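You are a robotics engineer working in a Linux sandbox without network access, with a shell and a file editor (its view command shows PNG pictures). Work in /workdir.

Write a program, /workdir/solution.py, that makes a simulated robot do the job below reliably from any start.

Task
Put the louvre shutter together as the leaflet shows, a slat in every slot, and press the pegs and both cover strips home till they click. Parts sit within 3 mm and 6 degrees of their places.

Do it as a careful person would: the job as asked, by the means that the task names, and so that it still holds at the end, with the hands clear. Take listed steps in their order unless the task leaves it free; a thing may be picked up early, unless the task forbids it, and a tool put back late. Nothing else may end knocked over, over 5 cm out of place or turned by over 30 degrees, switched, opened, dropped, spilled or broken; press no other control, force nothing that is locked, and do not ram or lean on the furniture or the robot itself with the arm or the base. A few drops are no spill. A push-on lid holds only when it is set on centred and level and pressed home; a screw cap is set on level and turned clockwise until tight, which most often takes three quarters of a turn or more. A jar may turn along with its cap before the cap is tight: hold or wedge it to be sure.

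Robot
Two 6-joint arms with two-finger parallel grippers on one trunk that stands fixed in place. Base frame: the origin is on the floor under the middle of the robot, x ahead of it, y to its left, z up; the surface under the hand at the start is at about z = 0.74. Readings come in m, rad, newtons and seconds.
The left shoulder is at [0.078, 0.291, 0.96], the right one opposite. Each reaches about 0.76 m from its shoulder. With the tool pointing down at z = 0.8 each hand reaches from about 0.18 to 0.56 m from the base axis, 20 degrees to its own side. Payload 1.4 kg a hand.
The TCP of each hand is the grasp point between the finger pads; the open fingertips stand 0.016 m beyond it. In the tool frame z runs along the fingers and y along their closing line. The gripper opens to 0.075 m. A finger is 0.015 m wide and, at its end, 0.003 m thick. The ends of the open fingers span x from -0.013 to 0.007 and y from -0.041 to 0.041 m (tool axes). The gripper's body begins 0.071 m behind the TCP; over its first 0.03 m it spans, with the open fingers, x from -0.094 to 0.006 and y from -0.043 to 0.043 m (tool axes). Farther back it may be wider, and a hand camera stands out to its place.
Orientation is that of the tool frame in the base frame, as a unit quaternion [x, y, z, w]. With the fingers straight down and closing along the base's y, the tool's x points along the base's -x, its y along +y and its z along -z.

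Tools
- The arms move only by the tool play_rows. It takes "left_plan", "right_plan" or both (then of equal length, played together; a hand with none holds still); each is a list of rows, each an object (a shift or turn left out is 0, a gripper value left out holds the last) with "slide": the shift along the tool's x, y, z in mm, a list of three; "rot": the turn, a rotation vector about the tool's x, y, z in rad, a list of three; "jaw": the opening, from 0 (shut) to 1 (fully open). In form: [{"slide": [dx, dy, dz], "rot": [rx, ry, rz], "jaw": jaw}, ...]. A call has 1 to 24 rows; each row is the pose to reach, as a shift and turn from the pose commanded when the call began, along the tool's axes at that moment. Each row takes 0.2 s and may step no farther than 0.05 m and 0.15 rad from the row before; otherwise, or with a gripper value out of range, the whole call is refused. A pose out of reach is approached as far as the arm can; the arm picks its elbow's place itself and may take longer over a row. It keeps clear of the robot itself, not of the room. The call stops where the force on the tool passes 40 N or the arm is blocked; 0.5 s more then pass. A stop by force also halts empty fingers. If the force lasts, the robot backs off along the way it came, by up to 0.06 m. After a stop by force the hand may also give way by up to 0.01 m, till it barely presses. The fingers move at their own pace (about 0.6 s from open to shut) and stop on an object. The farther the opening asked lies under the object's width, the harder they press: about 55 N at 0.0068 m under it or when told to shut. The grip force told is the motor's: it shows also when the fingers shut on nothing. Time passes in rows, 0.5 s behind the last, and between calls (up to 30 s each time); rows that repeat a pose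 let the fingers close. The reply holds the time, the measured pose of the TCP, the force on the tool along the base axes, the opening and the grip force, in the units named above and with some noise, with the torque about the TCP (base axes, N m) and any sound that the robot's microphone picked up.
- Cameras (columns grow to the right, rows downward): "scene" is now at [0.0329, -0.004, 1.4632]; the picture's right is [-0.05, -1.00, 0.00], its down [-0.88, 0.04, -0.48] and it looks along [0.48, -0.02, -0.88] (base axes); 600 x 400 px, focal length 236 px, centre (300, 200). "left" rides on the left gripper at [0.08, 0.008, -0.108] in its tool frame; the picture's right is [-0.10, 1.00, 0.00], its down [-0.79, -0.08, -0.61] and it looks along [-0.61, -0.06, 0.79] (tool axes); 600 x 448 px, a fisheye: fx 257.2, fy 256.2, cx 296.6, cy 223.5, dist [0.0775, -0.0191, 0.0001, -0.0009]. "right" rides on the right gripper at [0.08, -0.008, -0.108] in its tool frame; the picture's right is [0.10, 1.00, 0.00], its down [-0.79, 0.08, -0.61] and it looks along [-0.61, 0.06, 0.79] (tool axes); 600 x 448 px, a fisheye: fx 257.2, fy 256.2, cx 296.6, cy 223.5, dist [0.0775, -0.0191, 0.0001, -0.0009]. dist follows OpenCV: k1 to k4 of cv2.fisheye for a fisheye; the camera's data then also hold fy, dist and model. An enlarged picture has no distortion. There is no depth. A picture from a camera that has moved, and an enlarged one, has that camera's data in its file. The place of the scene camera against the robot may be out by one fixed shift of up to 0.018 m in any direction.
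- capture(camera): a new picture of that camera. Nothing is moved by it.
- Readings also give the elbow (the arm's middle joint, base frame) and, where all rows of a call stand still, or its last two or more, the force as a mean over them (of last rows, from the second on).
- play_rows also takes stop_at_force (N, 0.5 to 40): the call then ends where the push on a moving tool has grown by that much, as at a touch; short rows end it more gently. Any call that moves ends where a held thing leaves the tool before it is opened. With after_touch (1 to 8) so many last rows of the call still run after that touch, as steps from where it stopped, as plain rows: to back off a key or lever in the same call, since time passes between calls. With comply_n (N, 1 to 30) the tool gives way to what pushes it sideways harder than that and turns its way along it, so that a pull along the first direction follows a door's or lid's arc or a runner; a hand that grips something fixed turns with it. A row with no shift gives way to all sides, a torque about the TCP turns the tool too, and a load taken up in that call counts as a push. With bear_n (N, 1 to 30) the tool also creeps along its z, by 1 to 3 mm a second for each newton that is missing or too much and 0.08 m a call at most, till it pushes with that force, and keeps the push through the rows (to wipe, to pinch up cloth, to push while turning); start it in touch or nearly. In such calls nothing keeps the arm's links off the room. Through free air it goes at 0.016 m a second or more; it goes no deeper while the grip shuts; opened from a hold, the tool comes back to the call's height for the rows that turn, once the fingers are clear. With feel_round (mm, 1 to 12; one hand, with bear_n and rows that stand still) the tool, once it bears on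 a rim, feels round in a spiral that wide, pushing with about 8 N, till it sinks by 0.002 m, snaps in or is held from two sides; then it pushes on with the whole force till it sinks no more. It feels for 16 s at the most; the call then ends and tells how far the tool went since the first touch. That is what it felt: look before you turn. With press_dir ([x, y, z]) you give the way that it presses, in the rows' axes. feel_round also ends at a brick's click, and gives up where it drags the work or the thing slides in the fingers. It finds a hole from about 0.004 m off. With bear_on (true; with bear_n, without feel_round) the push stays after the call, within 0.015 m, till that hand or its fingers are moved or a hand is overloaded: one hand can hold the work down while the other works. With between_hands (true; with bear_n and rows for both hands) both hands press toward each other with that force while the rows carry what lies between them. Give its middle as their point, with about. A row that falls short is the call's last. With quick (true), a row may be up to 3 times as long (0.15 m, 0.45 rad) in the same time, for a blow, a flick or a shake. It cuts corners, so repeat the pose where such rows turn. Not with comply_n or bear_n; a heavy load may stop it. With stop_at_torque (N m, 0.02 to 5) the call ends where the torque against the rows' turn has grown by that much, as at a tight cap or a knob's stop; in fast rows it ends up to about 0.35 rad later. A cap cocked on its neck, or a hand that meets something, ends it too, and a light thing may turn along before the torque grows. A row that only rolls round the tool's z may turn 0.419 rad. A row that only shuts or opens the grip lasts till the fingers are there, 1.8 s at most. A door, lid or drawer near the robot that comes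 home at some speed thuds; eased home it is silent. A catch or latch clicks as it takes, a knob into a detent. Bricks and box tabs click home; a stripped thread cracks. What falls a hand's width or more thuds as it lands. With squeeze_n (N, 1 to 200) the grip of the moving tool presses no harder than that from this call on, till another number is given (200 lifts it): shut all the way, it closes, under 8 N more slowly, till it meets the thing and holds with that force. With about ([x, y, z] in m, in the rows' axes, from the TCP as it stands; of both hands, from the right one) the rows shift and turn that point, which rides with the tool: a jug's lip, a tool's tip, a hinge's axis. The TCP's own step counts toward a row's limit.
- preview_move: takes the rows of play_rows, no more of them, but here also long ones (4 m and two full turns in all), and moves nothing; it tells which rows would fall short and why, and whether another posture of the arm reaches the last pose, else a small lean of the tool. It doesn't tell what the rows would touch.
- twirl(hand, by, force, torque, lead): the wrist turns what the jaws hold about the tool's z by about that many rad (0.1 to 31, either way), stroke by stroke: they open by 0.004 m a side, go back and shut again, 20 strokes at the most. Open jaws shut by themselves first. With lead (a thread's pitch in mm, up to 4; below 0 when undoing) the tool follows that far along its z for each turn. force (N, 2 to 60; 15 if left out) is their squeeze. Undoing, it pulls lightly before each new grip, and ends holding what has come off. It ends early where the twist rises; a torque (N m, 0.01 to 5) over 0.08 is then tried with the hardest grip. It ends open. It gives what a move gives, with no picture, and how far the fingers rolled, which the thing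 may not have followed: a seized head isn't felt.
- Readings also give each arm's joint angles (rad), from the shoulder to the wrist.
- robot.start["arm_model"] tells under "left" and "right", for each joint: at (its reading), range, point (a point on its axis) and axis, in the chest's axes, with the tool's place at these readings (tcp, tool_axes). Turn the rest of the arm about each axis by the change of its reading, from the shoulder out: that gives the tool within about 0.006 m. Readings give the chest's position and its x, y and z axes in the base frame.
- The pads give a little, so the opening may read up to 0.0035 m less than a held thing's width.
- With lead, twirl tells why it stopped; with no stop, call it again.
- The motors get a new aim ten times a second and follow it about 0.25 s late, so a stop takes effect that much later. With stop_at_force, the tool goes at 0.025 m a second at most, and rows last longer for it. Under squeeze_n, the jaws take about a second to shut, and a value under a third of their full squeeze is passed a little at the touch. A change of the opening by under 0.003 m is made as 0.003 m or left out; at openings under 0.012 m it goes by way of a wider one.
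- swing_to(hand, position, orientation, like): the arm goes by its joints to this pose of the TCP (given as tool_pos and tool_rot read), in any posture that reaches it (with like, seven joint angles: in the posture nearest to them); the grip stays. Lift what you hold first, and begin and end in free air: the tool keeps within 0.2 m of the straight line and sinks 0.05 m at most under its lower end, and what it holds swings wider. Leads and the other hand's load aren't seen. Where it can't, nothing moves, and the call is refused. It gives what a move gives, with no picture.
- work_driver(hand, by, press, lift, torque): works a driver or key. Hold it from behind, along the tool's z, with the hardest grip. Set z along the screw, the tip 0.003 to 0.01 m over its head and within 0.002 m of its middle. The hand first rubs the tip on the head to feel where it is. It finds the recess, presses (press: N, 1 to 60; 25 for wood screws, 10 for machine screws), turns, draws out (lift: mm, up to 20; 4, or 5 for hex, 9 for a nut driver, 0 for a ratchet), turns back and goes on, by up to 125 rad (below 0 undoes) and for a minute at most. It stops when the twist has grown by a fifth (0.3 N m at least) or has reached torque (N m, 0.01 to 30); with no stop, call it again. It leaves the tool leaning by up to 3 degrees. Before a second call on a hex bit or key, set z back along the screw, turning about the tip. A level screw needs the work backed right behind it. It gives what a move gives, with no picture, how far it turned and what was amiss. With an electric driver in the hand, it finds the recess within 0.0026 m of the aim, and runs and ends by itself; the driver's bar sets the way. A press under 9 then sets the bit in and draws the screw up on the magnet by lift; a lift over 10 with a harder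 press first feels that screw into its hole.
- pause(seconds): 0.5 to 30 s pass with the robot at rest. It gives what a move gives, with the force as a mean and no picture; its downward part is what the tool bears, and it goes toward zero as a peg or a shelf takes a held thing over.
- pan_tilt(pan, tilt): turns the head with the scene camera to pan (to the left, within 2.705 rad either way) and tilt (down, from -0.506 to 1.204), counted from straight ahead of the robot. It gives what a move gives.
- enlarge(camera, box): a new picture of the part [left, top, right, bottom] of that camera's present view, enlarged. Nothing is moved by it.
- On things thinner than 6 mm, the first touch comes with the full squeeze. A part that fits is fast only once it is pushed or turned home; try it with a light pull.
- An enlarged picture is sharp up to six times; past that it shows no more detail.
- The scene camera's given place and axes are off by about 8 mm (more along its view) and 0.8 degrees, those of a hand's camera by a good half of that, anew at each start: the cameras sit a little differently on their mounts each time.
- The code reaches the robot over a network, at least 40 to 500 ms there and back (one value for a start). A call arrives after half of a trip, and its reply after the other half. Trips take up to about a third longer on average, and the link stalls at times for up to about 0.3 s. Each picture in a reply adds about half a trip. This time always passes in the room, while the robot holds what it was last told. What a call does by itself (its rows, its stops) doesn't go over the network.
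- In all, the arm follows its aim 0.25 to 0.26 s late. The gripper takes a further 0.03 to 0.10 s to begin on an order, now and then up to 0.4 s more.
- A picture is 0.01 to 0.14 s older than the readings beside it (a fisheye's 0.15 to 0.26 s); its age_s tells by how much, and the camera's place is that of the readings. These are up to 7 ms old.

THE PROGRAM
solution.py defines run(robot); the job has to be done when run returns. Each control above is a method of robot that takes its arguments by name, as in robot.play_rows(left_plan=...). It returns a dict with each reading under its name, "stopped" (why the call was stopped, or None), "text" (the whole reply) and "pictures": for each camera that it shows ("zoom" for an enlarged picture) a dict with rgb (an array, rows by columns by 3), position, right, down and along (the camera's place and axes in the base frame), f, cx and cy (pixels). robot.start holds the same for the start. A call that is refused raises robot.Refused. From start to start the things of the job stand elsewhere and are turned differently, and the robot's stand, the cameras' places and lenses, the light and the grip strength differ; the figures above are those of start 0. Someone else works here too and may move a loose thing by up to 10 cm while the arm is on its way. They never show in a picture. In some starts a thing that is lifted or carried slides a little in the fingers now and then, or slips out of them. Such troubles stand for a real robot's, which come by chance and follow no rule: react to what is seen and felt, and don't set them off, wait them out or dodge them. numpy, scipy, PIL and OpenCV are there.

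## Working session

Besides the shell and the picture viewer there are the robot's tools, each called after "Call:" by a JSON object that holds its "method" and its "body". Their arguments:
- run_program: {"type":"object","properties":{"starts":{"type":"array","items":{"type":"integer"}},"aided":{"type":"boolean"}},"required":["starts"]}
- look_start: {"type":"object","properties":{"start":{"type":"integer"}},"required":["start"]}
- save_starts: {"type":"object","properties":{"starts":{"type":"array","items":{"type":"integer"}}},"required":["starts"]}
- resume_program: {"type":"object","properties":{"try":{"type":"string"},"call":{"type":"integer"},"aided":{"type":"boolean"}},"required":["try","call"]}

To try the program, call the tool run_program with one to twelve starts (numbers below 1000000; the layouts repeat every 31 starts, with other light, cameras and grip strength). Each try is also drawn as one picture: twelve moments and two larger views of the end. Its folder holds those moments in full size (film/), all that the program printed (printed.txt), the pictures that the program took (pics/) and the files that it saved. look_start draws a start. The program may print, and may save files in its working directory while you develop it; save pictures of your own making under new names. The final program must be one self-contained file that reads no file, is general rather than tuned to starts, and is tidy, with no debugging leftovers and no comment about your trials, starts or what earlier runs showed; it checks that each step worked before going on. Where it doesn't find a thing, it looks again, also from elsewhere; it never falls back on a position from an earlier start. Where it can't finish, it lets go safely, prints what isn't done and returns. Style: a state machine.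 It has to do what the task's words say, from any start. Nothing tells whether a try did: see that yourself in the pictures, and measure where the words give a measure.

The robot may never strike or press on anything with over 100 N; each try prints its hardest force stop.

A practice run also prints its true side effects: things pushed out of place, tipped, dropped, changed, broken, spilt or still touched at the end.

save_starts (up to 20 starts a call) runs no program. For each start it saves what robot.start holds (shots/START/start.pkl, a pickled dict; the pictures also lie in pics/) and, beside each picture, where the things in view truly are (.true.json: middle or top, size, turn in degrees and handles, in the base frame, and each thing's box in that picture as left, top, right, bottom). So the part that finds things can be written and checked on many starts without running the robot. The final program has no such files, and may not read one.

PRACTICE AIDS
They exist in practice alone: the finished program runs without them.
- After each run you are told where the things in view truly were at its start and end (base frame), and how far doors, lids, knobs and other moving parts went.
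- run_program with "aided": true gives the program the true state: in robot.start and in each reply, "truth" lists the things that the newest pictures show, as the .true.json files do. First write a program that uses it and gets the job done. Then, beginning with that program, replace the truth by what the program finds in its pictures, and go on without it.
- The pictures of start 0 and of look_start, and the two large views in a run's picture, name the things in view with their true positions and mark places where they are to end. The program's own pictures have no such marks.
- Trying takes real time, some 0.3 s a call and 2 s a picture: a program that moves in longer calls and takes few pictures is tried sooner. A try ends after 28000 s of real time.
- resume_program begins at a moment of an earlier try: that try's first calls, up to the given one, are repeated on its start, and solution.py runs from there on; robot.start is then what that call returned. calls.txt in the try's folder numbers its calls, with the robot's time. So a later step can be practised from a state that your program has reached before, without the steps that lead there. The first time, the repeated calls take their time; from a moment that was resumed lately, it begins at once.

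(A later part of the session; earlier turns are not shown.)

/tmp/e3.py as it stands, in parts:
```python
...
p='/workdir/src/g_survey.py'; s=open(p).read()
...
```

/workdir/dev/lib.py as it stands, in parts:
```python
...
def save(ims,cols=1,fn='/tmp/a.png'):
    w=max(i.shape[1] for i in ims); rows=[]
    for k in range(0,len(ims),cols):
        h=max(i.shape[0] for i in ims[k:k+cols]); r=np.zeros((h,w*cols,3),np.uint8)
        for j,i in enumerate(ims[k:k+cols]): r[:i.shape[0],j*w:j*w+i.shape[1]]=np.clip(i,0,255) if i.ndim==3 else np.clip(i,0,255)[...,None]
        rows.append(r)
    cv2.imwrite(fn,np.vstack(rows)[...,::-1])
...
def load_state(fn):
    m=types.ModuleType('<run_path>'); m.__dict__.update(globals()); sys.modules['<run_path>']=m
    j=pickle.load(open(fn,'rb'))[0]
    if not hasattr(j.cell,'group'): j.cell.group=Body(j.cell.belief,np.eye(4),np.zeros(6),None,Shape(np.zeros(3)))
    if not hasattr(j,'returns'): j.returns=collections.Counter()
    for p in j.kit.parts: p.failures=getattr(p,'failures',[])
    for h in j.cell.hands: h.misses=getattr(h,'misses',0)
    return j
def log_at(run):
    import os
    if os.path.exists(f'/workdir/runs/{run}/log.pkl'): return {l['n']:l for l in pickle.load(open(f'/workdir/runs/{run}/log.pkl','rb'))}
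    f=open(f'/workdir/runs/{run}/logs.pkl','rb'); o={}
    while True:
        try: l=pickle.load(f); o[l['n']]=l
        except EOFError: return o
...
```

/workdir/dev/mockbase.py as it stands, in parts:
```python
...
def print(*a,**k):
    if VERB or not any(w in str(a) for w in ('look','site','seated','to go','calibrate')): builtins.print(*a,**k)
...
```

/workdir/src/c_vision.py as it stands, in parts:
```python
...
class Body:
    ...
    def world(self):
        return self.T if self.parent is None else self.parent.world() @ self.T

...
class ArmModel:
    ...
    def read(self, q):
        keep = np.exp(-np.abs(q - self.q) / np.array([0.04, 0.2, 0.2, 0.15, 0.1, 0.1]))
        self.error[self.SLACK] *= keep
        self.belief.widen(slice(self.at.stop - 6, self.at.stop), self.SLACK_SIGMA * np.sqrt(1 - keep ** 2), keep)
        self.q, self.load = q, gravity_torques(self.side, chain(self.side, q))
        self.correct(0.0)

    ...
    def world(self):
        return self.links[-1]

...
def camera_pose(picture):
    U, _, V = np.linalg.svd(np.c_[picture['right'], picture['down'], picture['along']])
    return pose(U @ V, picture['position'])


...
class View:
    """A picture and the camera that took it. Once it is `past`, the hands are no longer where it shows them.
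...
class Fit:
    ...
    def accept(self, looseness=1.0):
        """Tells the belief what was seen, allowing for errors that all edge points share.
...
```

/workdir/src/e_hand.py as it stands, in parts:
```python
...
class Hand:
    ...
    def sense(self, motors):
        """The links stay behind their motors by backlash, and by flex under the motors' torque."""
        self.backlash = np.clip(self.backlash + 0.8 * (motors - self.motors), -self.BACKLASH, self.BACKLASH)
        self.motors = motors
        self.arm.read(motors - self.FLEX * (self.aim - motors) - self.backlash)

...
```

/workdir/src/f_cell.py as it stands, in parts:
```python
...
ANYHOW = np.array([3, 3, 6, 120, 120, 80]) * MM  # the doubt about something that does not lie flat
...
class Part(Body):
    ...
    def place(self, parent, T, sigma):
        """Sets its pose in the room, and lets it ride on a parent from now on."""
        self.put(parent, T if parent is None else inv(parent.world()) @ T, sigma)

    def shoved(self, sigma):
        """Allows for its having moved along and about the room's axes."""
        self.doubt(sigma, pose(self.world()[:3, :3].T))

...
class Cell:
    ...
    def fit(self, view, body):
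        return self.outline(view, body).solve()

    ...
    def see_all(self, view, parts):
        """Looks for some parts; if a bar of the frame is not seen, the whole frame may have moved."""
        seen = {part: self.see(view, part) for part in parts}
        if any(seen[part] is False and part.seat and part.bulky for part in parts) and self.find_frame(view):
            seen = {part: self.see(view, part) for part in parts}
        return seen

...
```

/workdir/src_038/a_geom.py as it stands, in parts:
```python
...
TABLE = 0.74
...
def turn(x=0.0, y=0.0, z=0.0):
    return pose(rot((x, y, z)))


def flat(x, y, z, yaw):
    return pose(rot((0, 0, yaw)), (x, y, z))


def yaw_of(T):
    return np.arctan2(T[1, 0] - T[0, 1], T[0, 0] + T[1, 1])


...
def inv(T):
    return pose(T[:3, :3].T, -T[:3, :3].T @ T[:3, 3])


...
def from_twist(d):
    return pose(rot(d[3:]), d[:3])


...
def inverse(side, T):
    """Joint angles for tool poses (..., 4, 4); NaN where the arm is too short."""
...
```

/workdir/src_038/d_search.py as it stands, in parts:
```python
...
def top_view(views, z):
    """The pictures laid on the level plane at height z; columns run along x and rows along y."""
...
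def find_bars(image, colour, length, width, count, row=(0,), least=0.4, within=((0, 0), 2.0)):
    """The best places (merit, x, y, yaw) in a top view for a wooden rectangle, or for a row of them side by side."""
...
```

View /tmp/a.png

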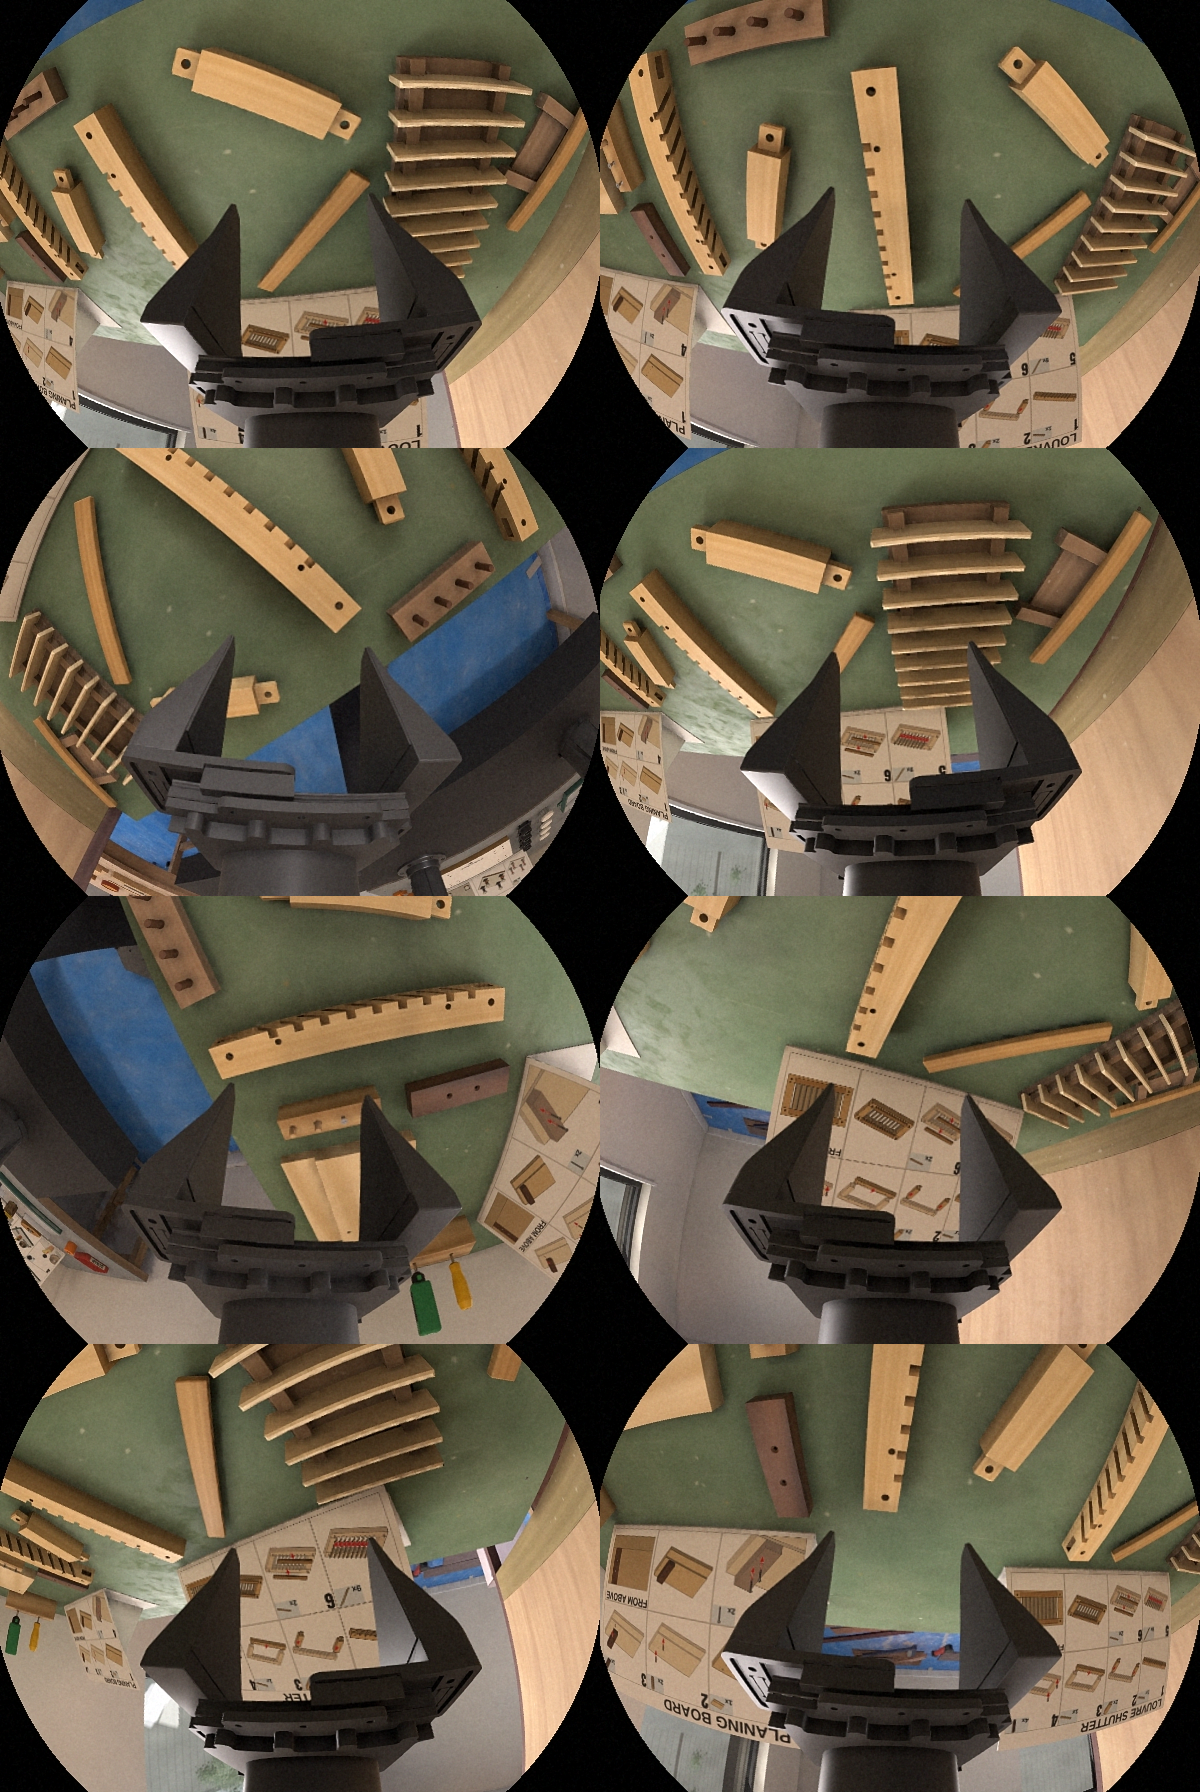

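```bash
cd /workdir; cat > /tmp/s1.py <<'EOF'
exec(open('/workdir/dev/lib.py').read())
def mm(v): return np.round(np.asarray(v)*1e3,1)
J=load_state('runs/038_start23/state_57.pkl'); c=J.cell; K=J.kit; L=log_at('038_start23')
print('trestle',mm(K.trestle.world()[:3,3]),yaw_of(K.trestle.world()),[mm(p.world()[:3,3]) for p in K.strips])
def view(n):
    l=L[n]; h=c.left if l['cam']=='left' else c.right
    if l['cam']=='scene': v=View(l['pic'],c.head); v.past=True; return v
    q=inverse(h.side,camera_pose(l['pic'])@inv(h.mount)); h.aim=h.motors=q; h.sense(q); h.width=.075; v=View(l['pic'],h.camera)
    return v
s,s2=K.strips; K.trestle.found=False; s2.found=False
vs=[view(6),view(7)]
im=top_view(vs,TABLE+.018); found=find_bars(im,s.shape.colour,.234,.026,6,least=.1); print(np.round(found,3))
for _,x,y,yaw in found[:6]:
    if abs(y)>.6: continue
    out=[]
    for roll in (0,.3,-.3,.65,-.65):
        s.place(None,flat(x,y,TABLE+.014,yaw)@turn(x=roll),np.zeros(6)); s.shoved(ANYHOW); s.found=True
        f=c.fit(view(6),s); T=s.world()@from_twist(f.offset); out.append(f'{roll}:{f.score:.2f}/{f.count} z{(T[2,3]-TABLE)*1e3:.0f} r{np.arcsin(T[2,1]):.2f}')
    print(mm([x,y]),out)
x,y,yaw=min(found,key=lambda f:np.hypot(f[1]-.57,f[2]-.08))[1:]
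import copy
for roll in (0,.65,-.65):
    J=load_state('runs/038_start23/state_57.pkl'); c=J.cell; K=J.kit; s,s2=K.strips; K.trestle.found=False; s2.found=False
    s.place(None,flat(x,y,TABLE+.014,yaw)@turn(x=roll),np.zeros(6)); s.shoved(ANYHOW*(1,1,1,2,2,1)); s.found=True; out=[]
    for n in (6,13,34,21,30,17,13,34):
        v=view(n)
        if n>6: c.see_all(v,K.bars)
        f=c.fit(v,s)
        if f.score>.5: f.accept()
        T=s.world(); out.append(f'{n}:{f.score:.2f}/{f.count} z{(T[2,3]-TABLE)*1e3:.1f} r{np.arcsin(T[2,1]):.2f} p{np.arcsin(T[2,0]):.3f}')
    print(roll,out,mm(T[:3,3]),yaw_of(T))
EOF
python3 /tmp/s1.py
```

```text
trestle [ 514.3 -418.7  748. ] -0.004659718373348782 [array([ 514.3, -448.1,  762.5]), array([ 514. , -390. ,  760.5])]
[[ 0.984  0.572  0.084  2.513]
 [ 0.653  0.558 -0.089  0.118]
 [ 0.626  0.514 -0.371  3.102]
 [ 0.502  0.466  0.423  2.827]
 [ 0.493  0.703  0.134  1.649]
 [ 0.483  0.695 -0.563  1.571]]
[571.8  84.2] ['0:0.84/176 z16 r0.01', '0.3:0.86/176 z16 r0.13', '-0.3:0.79/176 z16 r-0.16', '0.65:0.85/176 z16 r0.36', '-0.65:0.83/176 z16 r-0.52']
[557.8 -88.8] ['0:0.00/0 z14 r0.00', '0.3:0.00/0 z14 r0.30', '-0.3:0.00/0 z14 r-0.30', '0.65:0.00/0 z14 r0.65', '-0.65:0.00/0 z14 r-0.65']
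[ 514.4 -371. ] ['0:0.00/0 z14 r0.00', '0.3:0.00/0 z14 r0.30', '-0.3:0.00/0 z14 r-0.30', '0.65:0.00/0 z14 r0.65', '-0.65:0.00/0 z14 r-0.65']
[466.4 422.7] ['0:0.65/176 z15 r0.01', '0.3:0.62/176 z15 r0.14', '-0.3:0.61/176 z16 r-0.16', '0.65:0.53/176 z14 r0.26', '-0.65:0.61/176 z15 r-0.57']
[703.1 133.9] ['0:0.50/176 z20 r-0.08', '0.3:0.48/176 z18 r0.27', '-0.3:0.51/176 z21 r-0.35', '0.65:0.49/176 z14 r0.59', '-0.65:0.46/157 z22 r-0.66']
[ 695. -563.] ['0:0.00/0 z14 r0.00', '0.3:0.00/0 z14 r0.30', '-0.3:0.00/0 z14 r-0.30', '0.65:0.00/0 z14 r0.65', '-0.65:0.00/0 z14 r-0.65']
0 ['6:0.84/176 z16.3 r0.01 p0.002', '13:0.73/176 z18.2 r0.01 p0.015', '34:0.62/176 z15.5 r-0.02 p-0.002', '21:0.94/173 z15.3 r0.02 p0.000', '30:0.92/176 z14.7 r0.06 p0.001', '17:0.92/102 z14.7 r0.06 p0.001', '13:0.75/176 z14.7 r0.06 p0.001', '34:0.68/176 z14.8 r0.06 p0.000'] [572.6  83.8 754.8] 2.5017537728125254
0.65 ['6:0.52/176 z14.4 r0.10 p-0.000', '13:0.77/153 z16.8 r0.09 p0.009', '34:0.67/176 z15.8 r0.09 p-0.001', '21:0.94/172 z15.3 r0.08 p0.001', '30:0.93/176 z14.7 r0.09 p0.002', '17:0.93/102 z14.6 r0.10 p0.002', '13:0.75/176 z14.6 r0.09 p0.002', '34:0.71/176 z14.7 r0.10 p0.001'] [572.5  83.8 754.7] 2.501451347020966
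-0.65 ['6:0.79/176 z15.6 r-0.27 p-0.002', '13:0.78/82 z17.6 r-0.15 p0.015', '34:0.74/176 z14.8 r-0.19 p-0.002', '21:0.82/173 z14.7 r-0.15 p-0.001', '30:0.80/176 z14.3 r-0.11 p-0.001', '17:0.81/103 z14.4 r-0.09 p-0.001', '13:0.65/176 z14.4 r-0.09 p-0.001', '34:0.70/176 z14.4 r-0.09 p-0.001'] [572.6  83.  754.4] 2.5003572452658487
```

```bash
cd /workdir; awk '/=== 667/,/=== 837/' runs/038_start21/out.txt | cut -c1-260 | head -70
```

```text
=== 667 t=1067.3 wall=2286 seat 18 left strip insert 2.2 roll 0 taken [-66.4   0.   14.9] lean [0.58 0.  ]
671 l look strip:0.98/176/0.6
673 l look strip:0.89/176/0.6
674 l at grasp [ 1.4 -0.1 -1.1 -0.7  0.1  5.5] F [-1.  -0.1 -0.1] w 37.9
677 l look strip:0.93/165/0.8
route [-0.007 -0.002 -0.005 -0.007 -0.077]
678 FORCED DROP strip [585.8 123.8 860.8]
Setback: forced drop
DROP strip [587.6 120.9 862.8]
FALLEN strip False [(0.12, 'strip rack', [559.0, 292.0, 761.0], [-0.0, 0.0, 1.0]), (0.08, 'strip rack', [559.0, 349.0, 761.0], [-0.0, 0.0, 1.0]), (0.0, 'stile', [538.0, -72.0, 777.0], [0.0, 0.0, 1.0])]
681 SURVEY 9 s; missing ['strip'] wider0.95>0.95 stile:0.96/268/0.7 stile:0.95/276/0.2 rail:0.97/109/0.1 rail:0.99/110/0.0 peg holder:0.93/188/3.8
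688 SEARCH [587.6 120.9 766. ]
FALLEN strip True [(0.81, 0, [571.0, 108.0, 772.0], [0.0, 0.3, 0.9]), (0.74, 0, [576.0, 104.0, 764.0], [0.0, -0.6, 0.8]), (0.73, 0, [577.0, 101.0, 766.0], [0.0, -0.0, 1.0]), (0.71, 0, [582.0, 94.0, 761.0], [0.0, -0.0, 1.0]), (0.71, 0, [582.0, 94.0, 761.0], [0.
   missing [] astray [('strip', array([569.7, 109.9, 772.9]), array([0.01, 0.34, 0.94]))]
=== 690 t=1103.3 wall=2354 seat 18 left strip insert 2.6 roll 0 taken [66.4 -0.  14.9] lean [-0.58  0.  ]
692 l look strip:0.71/165/1.4
694 l look wider0.45>0.32 strip:0.45/155/0.6
695 l at grasp [ 5.3  3.1  0.5 -4.7  9.1 -3.6] F [-0.1 -0.2  0.9] w 37.9
698 l look strip:0.65/147/3.6
700 l look held strip:0.79/115/1.3 stile:0.93/99/1.2 wider0.45>0.65 stile:0.45/67/1.2 rail:0.99/35/0.2 rail:0.93/42/0.2
702 l look strip:0.87/55/0.5 stile:0.96/88/0.2 stile:0.66/52/0.9 rail:1.00/17/0.0 rail:0.89/41/0.5
702 l ready [ 0.3  2.9 -0.2  0.3  0.8 -0.2] F [-1.   0.1 -0.1] w 26.2
704 l look strip:0.82/42/0.3 stile:0.96/88/0.3 stile:0.69/51/0.4 rail:0.94/23/0.0 rail:0.88/38/0.4
704 l ready [ 1.1  1.4 -0.8  0.9  1.1 -0.6] F [ 0.  -0.4 -0.2] w 26.2
706 l look strip:0.79/37/0.3 stile:0.95/89/0.4 stile:0.63/51/0.4 rail:0.93/26/0.0 rail:0.89/37/0.3
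706 l ready [ 1.6  0.4 -1.1  1.6  1.2 -1.1] F [ 0.5 -0.1  0.1] w 26.2
708 l look strip:0.86/60/2.1 stile:0.95/78/0.4 wider0.56>0.82 stile:0.82/53/15.4 rail:0.96/36/1.9 rail:0.75/45/1.8
708 l ready [-3.1 16.9  2.   1.1  0.9 -0.7] F [-1.3  0.8 -0.3] w 26.2
709 l slide 0.0 1 6.7 [-0.2  1.3  1.1 -0.  -0.  -0.1] F [-1.4  0.2 -0.3] w 26.2
710 l slide 0.5 1 5.2 [-0.8  1.5  1.  -0.4 -0.  -0.5] F [-0.5  0.8  1.5] w 26.2
711 l slide 1.7 5 5.8 [-1.4  0.4  1.1  1.6  0.   2.3] F [ 1.1 -0.1  1.7] w 26.2
712 l slide 2.9 5 5.5 [-1.5 -1.1  1.3  3.9  0.   5.6] F [0.9 0.7 3.4] w 26.2
713 l slide 4.0 5 0.5 [ 1.7 -3.7  0.   5.8  4.6  0.6] F [2.1 0.1 2.7] w 26.2
717 l look wider0.15>0.71 stile:0.71/130/16.8 wider0.59>0.69 stile:0.59/56/0.6 rail:0.90/54/0.2 rail:0.80/40/0.6 strip:0.50/13/1.8
   seated strip 0.5 [-0.   0.   0.5  0.   0.   0. ]
   inspect strip 0.5 0.0 0 0 0
=== 717 t=1164.3 wall=2435 seat 18 right strip tamp 0.9 roll 0 taken [ 1.8  1.8 21.6] lean [-0.14 -0.14]
721 r look stile:0.76/267/1.7 stile:0.74/105/0.4 rail:0.75/21/0.0 rail:0.92/114/0.2 strip:0.00/0/0.0
724 r tamped 16 0.8 [-0.9  2.3 -1.  -7.2 -4.8 -2.3] F [-3.2 -1.2 19. ] w 0.0
725 r tamped 21 -0.4 [ -0.7   3.5   0.2 -12.2  -2.2  -2.9] F [-1.2  0.4 24.4] w 0.0
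726 r tamped 25 -0.4 [ -0.7   3.6   0.3 -12.3  -1.3  -3.1] F [-0.3  0.5 25.3] w 0.0
729 r look stile:0.85/264/0.4 stile:0.73/63/0.7 rail:0.00/0/0.0 rail:0.90/113/0.2 strip:0.00/0/0.0
   to go -0.0
   inspect strip -0.0 0.0 0 1 0
=== 729 t=1191.0 wall=2488 seat 18 right strip tamp 0.9 roll 0 taken [ 1.8  1.8 21.6] lean [-0.14 -0.14]
731 r look stile:0.67/267/0.1 stile:0.77/103/0.4 rail:0.68/20/0.0 rail:0.92/114/0.1 strip:0.00/0/0.0
734 r tamped 16 -7.0 [ 2.6 -4.7  7.7 22.9  0.6  2.8] F [ 2.6  1.  17. ] w 0.0
735 r tamped 21 -8.8 [ 2.7 -2.9  9.5 20.   0.3  6.7] F [ 1.9 -0.8 22.4] w 0.0
736 r tamped 25 -8.8 [ 2.7 -2.9  9.5 20.   0.7  6.5] F [ 1.9 -0.8 22.9] w 0.0
737 r tamped 29 -8.9 [ 2.7 -2.9  9.6 19.9  0.7  6.5] F [ 2.4 -1.3 22.6] w 0.0
740 r look stile:0.87/264/1.3 stile:0.72/63/0.6 rail:0.00/0/0.0 rail:0.90/113/0.2 strip:0.00/0/0.0
   to go -0.0
Setback: the strip does not go home
FALLEN strip False [(0.12, 'strip rack', [559.0, 292.0, 761.0], [-0.0, 0.0, 1.0]), (0.08, 'strip rack', [559.0, 348.0, 761.0], [-0.0, 0.0, 1.0]), (0.0, 'stile', [538.0, -72.0, 777.0], [-0.0, 0.0, 1.0])]
742 SURVEY 10 s; missing ['strip'] wider0.82>0.82 stile:0.96/268/1.0 stile:0.56/276/0.2 rail:0.97/109/0.1 rail:1.00/110/0.0 peg holder:0.93/188/0.1
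749 SEARCH [539.1 -72.3 766. ]
FALLEN strip True [(0.29, 0, [465.0, -30.0, 763.0], [0.0, 0.6, 0.8]), (0.22, 'strip rack', [559.0, 348.0, 761.0], [-0.0, 0.0, 1.0]), (0.17, 'strip rack', [559.0, 291.0, 761.0], [-0.0, 0.0, 1.0]), (0.1, 0, [509.0, -62.0, 785.0], [-0.0, -0.6, 0.8]), (0.06, 0, [5
   missing ['strip'] astray []
752 SEARCH [489.1 -72.3 766. ]
FALLEN strip True [(0.32, 0, [526.0, 123.0, 758.0], [-0.1, 0.6, 0.8]), (0.23, 0, [524.0, 127.0, 763.0], [-0.0, 0.0, 1.0]), (0.22, 0, [544.0, 47.0, 790.0], [0.0, 0.5, 0.9]), (0.2, 0, [524.0, 118.0, 774.0], [0.0, -0.5, 0.9]), (0.18, 0, [548.0, 112.0, 798.0], [0.
   missing ['strip'] astray []
754 SEARCH [599.1 -72.3 766. ]
FALLEN strip True [(0.29, 0, [573.0, 114.0, 772.0], [-0.0, -0.5, 0.9]), (0.28, 0, [564.0, 94.0, 783.0], [-0.0, -0.3, 1.0]), (0.24, 0, [582.0, 90.0, 783.0], [-0.0, -0.9, 0.4]), (0.22, 0, [559.0, 79.0, 790.0], [-0.0, 0.8, 0.5]), (0.21, 'strip rack', [559.0, 292.
   missing ['strip'] astray []
756 SEARCH [400. -80. 806.]
FALLEN strip True [(0.15, 0, [516.0, -37.0, 779.0], [0.0, -0.6, 0.8]), (0.12, 'strip rack', [559.0, 292.0, 761.0], [-0.0, 0.0, 1.0]), (0.11, 0, [506.0, -49.0, 788.0], [-0.0, 0.6, 0.8]), (0.11, 0, [515.0, -38.0, 780.0], [-0.0, 0.0, 1.0]), (0.11, 0, [509.0, -49.
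   missing ['strip'] astray []
758 SEARCH [400. 200. 806.]
FALLEN strip True [(0.18, 'strip rack', [559.0, 292.0, 761.0], [-0.0, 0.0, 1.0]), (0.1, 'strip rack', [559.0, 348.0, 761.0], [-0.0, 0.0, 1.0]), (0.02, 0, [514.0, 137.0, 794.0], [0.0, -0.8, 0.5]), (0.02, 0, [387.0, 5.0, 806.0], [0.1, 0.6, 0.8]), (0.01, 0, [515.
   missing ['strip'] astray []
```

```bash
cd /workdir; awk '/=== 852/,/END/' runs/038_start28/out.txt | cut -c1-300 | head -90
```

```text
=== 852 t=1405.1 wall=3023 seat 18 left strip insert 1.5 roll 0 taken [-63.    0.   14.8] lean [0.34 0.  ]
855 l look strip:0.95/176/0.5
857 l look strip:0.94/176/0.4
858 l at grasp [ 0.1  0.9  0.4 -1.9 -1.  -3.8] F [-0.4 -0.3  0.2] w 37.8
861 l look strip:0.91/161/0.9
862 FORCED DROP strip [518.4  17.  822.1]
Setback: forced drop
DROP strip [520.   15.9 823.3]
FALLEN strip False [(0.12, 'strip rack', [437.0, 327.0, 761.0], [-0.0, -0.0, 1.0]), (0.07, 'strip rack', [430.0, 384.0, 761.0], [-0.0, -0.0, 1.0]), (0.0, 'stile', [516.0, -23.0, 777.0], [-0.0, -0.0, 1.0])]
865 SURVEY 9 s; missing ['strip'] wider0.85>0.85 stile:0.64/264/0.4 stile:0.97/316/0.5 rail:0.98/119/0.1 rail:0.99/80/0.2 peg holder:0.94/181/2.4
872 SEARCH [520.   15.9 766. ]
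FALLEN strip True [(0.34, 0, [576.0, 37.0, 719.0], [0.0, 0.1, 1.0]), (0.34, 0, [575.0, 37.0, 720.0], [0.0, 0.0, 1.0]), (0.33, 'stile', [516.0, -23.0, 777.0], [-0.0, -0.0, 1.0]), (0.3, 0, [588.0, 29.0, 718.0], [0.0, -0.6, 0.8]), (0.14, 0, [527.0, -77.0, 777.0], [-0.0, -0.0, 1.0]), (0.14, 0, [530.0, -
   missing ['strip'] astray []
874 SEARCH [470.   15.9 766. ]
FALLEN strip True [(0.85, 0, [537.0, 51.0, 750.0], [0.0, 0.3, 0.9]), (0.84, 0, [538.0, 51.0, 748.0], [0.0, 0.3, 0.9]), (0.84, 0, [537.0, 51.0, 748.0], [0.0, 0.3, 0.9]), (0.83, 0, [537.0, 50.0, 750.0], [0.0, 0.3, 0.9]), (0.83, 0, [538.0, 51.0, 748.0], [0.0, 0.3, 0.9]), (0.83, 0, [537.0, 50.0, 750.0],
   missing [] astray [('strip', array([537.2,  51.2, 748.2]), array([0.01, 0.31, 0.95]))]
=== 876 t=1470.1 wall=3159 seat 18 left strip insert 1.9 roll 0 taken [63.  -0.  14.8] lean [-0.34  0.  ]
878 l look wider0.59>0.59 strip:0.59/162/1.1
880 l look wider0.53>0.53 strip:0.53/176/0.6
881 l at grasp [ 3.3  1.1 -4.  -5.2  8.9 -9. ] F [-3.2  1.7  2.6] w 38.0
Setback: the strip is not in the fingers
DROP strip [544.6  47.7 777.7]
FALLEN strip False [(0.13, 'strip rack', [437.0, 327.0, 761.0], [-0.0, -0.0, 1.0]), (0.07, 'strip rack', [430.0, 384.0, 761.0], [-0.0, -0.0, 1.0]), (0.0, 'stile', [516.0, -23.0, 777.0], [-0.0, -0.0, 1.0])]
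884 SURVEY 12 s; missing ['strip'] wider0.85>0.85 stile:0.63/266/0.4 stile:0.97/323/0.4 rail:0.97/119/0.1 rail:0.99/80/0.1 peg holder:0.91/188/0.2
891 SEARCH [544.6  47.7 766. ]
FALLEN strip True [(0.62, 0, [573.0, 18.0, 751.0], [0.0, 0.6, 0.8]), (0.59, 0, [573.0, 17.0, 751.0], [0.0, -0.6, 0.8]), (0.49, 0, [577.0, 16.0, 746.0], [0.0, 0.6, 0.8]), (0.48, 0, [576.0, 15.0, 747.0], [0.0, -0.6, 0.8]), (0.28, 0, [690.0, -68.0, 794.0], [0.4, -0.5, 0.8]), (0.23, 0, [700.0, -74.0, 79
   missing [] astray [('strip', array([572.9,  17.9, 747.7]), array([0.  , 0.57, 0.82]))]
=== 893 t=1519.3 wall=3243 seat 18 left strip insert 4.4 roll 0 taken [66.4 -0.  17.9] lean [-0.58  0.  ]
895 l look wider0.56>0.61 strip:0.56/145/1.3
897 l look wider0.19>0.53 strip:0.19/144/1.1
898 l look wider0.19>0.46 strip:0.19/144/0.9
Setback: the strip is not where it was expected
FALLEN strip False [(0.12, 'strip rack', [437.0, 327.0, 761.0], [0.0, -0.0, 1.0]), (0.07, 'strip rack', [430.0, 384.0, 761.0], [0.0, -0.0, 1.0]), (0.0, 'stile', [516.0, -23.0, 777.0], [-0.0, -0.0, 1.0])]
899 SURVEY 11 s; missing ['strip'] wider0.85>0.85 stile:0.62/265/0.1 stile:0.97/322/0.1 rail:0.98/119/0.1 rail:0.99/80/0.1 peg holder:0.90/188/0.1
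906 SEARCH [544.6  47.7 766. ]
FALLEN strip True [(0.65, 0, [568.0, 21.0, 752.0], [0.0, 0.6, 0.8]), (0.59, 0, [566.0, 21.0, 754.0], [0.0, -0.6, 0.8]), (0.45, 0, [573.0, 18.0, 746.0], [0.0, 0.6, 0.8]), (0.37, 0, [573.0, 17.0, 746.0], [0.0, -0.6, 0.8]), (0.27, 0, [562.0, 24.0, 729.0], [0.1, 0.0, 1.0]), (0.21, 0, [688.0, -56.0, 812.
   missing [] astray [('strip', array([569.7,  19.8, 747.8]), array([0.  , 0.56, 0.83]))]
=== 908 t=1563.2 wall=3320 seat 18 left strip insert 5.3 roll 0 taken [49.6 -0.  18.1] lean [-0.48  0.  ]
910 l look strip:0.60/146/1.6
912 l look wider0.21>0.46 strip:0.21/165/1.6
913 l look wider0.21>0.46 strip:0.21/165/1.6
Setback: the strip is not where it was expected
FALLEN strip False [(0.12, 'strip rack', [437.0, 327.0, 761.0], [0.0, -0.0, 1.0]), (0.06, 'strip rack', [430.0, 384.0, 761.0], [0.0, -0.0, 1.0]), (0.0, 'stile', [515.0, -23.0, 777.0], [-0.0, -0.0, 1.0])]
914 SURVEY 12 s; missing ['strip'] wider0.85>0.85 stile:0.62/265/0.1 stile:0.97/323/0.2 rail:0.98/119/0.1 rail:0.99/80/0.1 peg holder:0.91/188/0.1
921 SEARCH [544.6  47.7 766. ]
FALLEN strip True [(0.63, 0, [574.0, 17.0, 751.0], [0.0, 0.6, 0.8]), (0.57, 0, [573.0, 17.0, 752.0], [0.0, -0.6, 0.8]), (0.51, 0, [578.0, 15.0, 747.0], [0.0, 0.6, 0.8]), (0.49, 0, [580.0, 12.0, 757.0], [-0.0, -0.7, 0.7]), (0.45, 0, [578.0, 14.0, 747.0], [0.0, -0.6, 0.8]), (0.42, 0, [580.0, 14.0, 762
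   missing [] astray [('strip', array([574.2,  17. , 747.6]), array([0.  , 0.56, 0.83]))]
=== 923 t=1606.2 wall=3396 seat 18 left strip insert 6.1 roll 0 taken [86.4 -0.  17.9] lean [-0.58  0.  ]
925 l look wider0.56>0.57 strip:0.56/139/1.3
927 l look wider0.40>0.52 strip:0.40/152/0.6
928 l at grasp [ -2.7   3.3  -7.8 -11.4   2.9 -16.9] F [-3.1  3.   5.4] w 31.9
930 l look wider0.26>0.46 strip:0.26/71/7.8
931 l look wider0.26>0.43 strip:0.26/81/7.2
Setback: the strip is not where it was expected
FALLEN strip False [(0.12, 'strip rack', [437.0, 327.0, 761.0], [0.0, -0.0, 1.0]), (0.06, 'strip rack', [430.0, 384.0, 761.0], [0.0, -0.0, 1.0]), (0.0, 'stile', [515.0, -24.0, 777.0], [-0.0, -0.0, 1.0])]
934 SURVEY 10 s; missing ['strip'] wider0.85>0.86 stile:0.63/266/0.1 stile:0.97/323/0.1 rail:0.98/119/0.1 rail:0.99/80/0.1 peg holder:0.92/188/0.0
941 SEARCH [544.6  47.7 766. ]
FALLEN strip True [(0.64, 0, [570.0, 19.0, 751.0], [0.0, 0.6, 0.8]), (0.56, 0, [573.0, 18.0, 748.0], [0.0, 0.6, 0.8]), (0.3, 0, [690.0, -52.0, 800.0], [0.4, 0.2, 0.9]), (0.3, 0, [562.0, 24.0, 729.0], [0.1, -0.0, 1.0]), (0.22, 0, [565.0, 22.0, 728.0], [0.1, -0.4, 0.9]), (0.1, 0, [699.0, -58.0, 790.0]
   missing [] astray [('strip', array([570. ,  19.3, 747.9]), array([-0.  ,  0.57,  0.82]))]
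=== 943 t=1655.5 wall=3483 seat 18 left strip insert 6.9 roll 0 taken [36.4 -0.  17.9] lean [-0.58  0.  ]
945 l look wider0.59>0.60 strip:0.59/155/1.8
947 l look wider0.38>0.53 strip:0.38/137/1.9
948 l at grasp [ -3.2   4.9 -11.7 -12.8  -1.9 -22.7] F [-4.   2.4  4.4] w 31.9
950 l look wider0.54>0.54 strip:0.54/120/7.9
951 l at grasp [ -2.5   4.3 -11.  -12.1   2.8 -24.9] F [-3.6  3.5  4.3] w 31.9
953 l look wider0.53>0.53 strip:0.53/118/8.1
954 l at grasp [ -3.3   4.3 -10.2 -11.3  -2.2 -22.2] F [-3.1  2.5  4.7] w 31.9
Setback: the fingers do not get round the strip
FALLEN strip False [(0.12, 'strip rack', [436.0, 327.0, 761.0], [0.0, -0.0, 1.0]), (0.11, 'strip rack', [430.0, 384.0, 761.0], [0.0, -0.0, 1.0]), (0.0, 'stile', [515.0, -24.0, 777.0], [-0.0, -0.0, 1.0])]
957 SURVEY 10 s; missing ['strip'] wider0.86>0.86 stile:0.63/266/0.1 stile:0.97/322/0.1 rail:0.98/119/0.1 rail:0.99/80/0.1 peg holder:0.92/188/0.0
964 SEARCH [544.6  47.7 766. ]
FALLEN strip True [(0.62, 0, [576.0, 16.0, 751.0], [0.0, 0.6, 0.8]), (0.57, 0, [574.0, 15.0, 753.0], [0.0, -0.6, 0.8]), (0.46, 0, [580.0, 14.0, 746.0], [0.0, 0.6, 0.8]), (0.39, 0, [580.0, 12.0, 746.0], [0.0, -0.6, 0.8]), (0.21, 0, [463.0, -90.0, 791.0], [-0.1, 0.4, 0.9]), (0.18, 0, [464.0, -96.0, 78
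   missing [] astray [('strip', array([576.3,  15.6, 747.5]), array([0.  , 0.58, 0.82]))]
=== 966 t=1710.0 wall=3576 seat 18 left strip insert 8.3 roll 0 taken [86.4 -0.  17.9] lean [-0.58  0.  ]
968 l look wider0.59>0.60 strip:0.59/137/2.0
970 l look wider0.32>0.53 strip:0.32/148/0.3
971 l at grasp [ -1.3   3.4 -11.3 -14.4  -2.5 -26.3] F [-2.5  2.   1.3] w 31.9
973 l look wider0.46>0.48 strip:0.46/111/7.9
974 l at grasp [ -1.9   4.6 -11.3 -14.9   3.8 -28.5] F [-2.8  4.4  5.3] w 31.9
976 l look wider0.29>0.58 strip:0.29/75/8.4
977 l look wider0.30>0.57 strip:0.30/73/8.8
Setback: the strip is not where it was expected
FALLEN strip False [(0.13, 'strip rack', [436.0, 327.0, 761.0], [0.0, -0.0, 1.0]), (0.11, 'strip rack', [430.0, 384.0, 761.0], [0.0, -0.0, 1.0]), (0.0, 'stile', [515.0, -24.0, 777.0], [-0.0, -0.0, 1.0])]
980 SURVEY 10 s; missing ['strip'] wider0.85>0.86 stile:0.63/266/0.1 stile:0.97/323/0.2 rail:0.98/119/0.1 rail:0.99/80/0.1 peg holder:0.93/188/0.0
987 SEARCH [544.6  47.7 766. ]
FALLEN strip True [(0.64, 0, [572.0, 18.0, 751.0], [0.0, 0.6, 0.8]), (0.47, 0, [576.0, 16.0, 747.0], [0.0, 0.6, 0.8]), (0.21, 0, [560.0, 25.0, 730.0], [0.1, -0.0, 1.0]), (0.2, 0, [700.0, -55.0, 790.0], [0.2, -0.4, 0.9]), (0.16, 0, [575.0, 16.0, 726.0], [0.1, -0.5, 0.8]), (0.1, 0, [663.0, 74.0, 762.0
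   missing [] astray [('strip', array([570.7,  19. , 747.3]), array([0.  , 0.57, 0.82]))]
=== 989 t=1762.4 wall=3665 seat 18 left strip insert 9.4 roll 0 taken [66.4 -0.  17.9] lean [-0.58  0.  ]
991 l look wider0.54>0.62 strip:0.54/141/1.4
Setback: the strip is not where it was expected
```

```bash
cd /workdir; python3 - <<'EOF'
exec(open('/workdir/dev/lib.py').read())
L=log_at('038_start28'); M=log_at('038_start21')
save([L[n]['pic']['rgb'] for n in (876,880,893,897)]+[M[n]['pic']['rgb'] for n in (690,694,700,717)],2)
EOF
```

```text
(no output)
```

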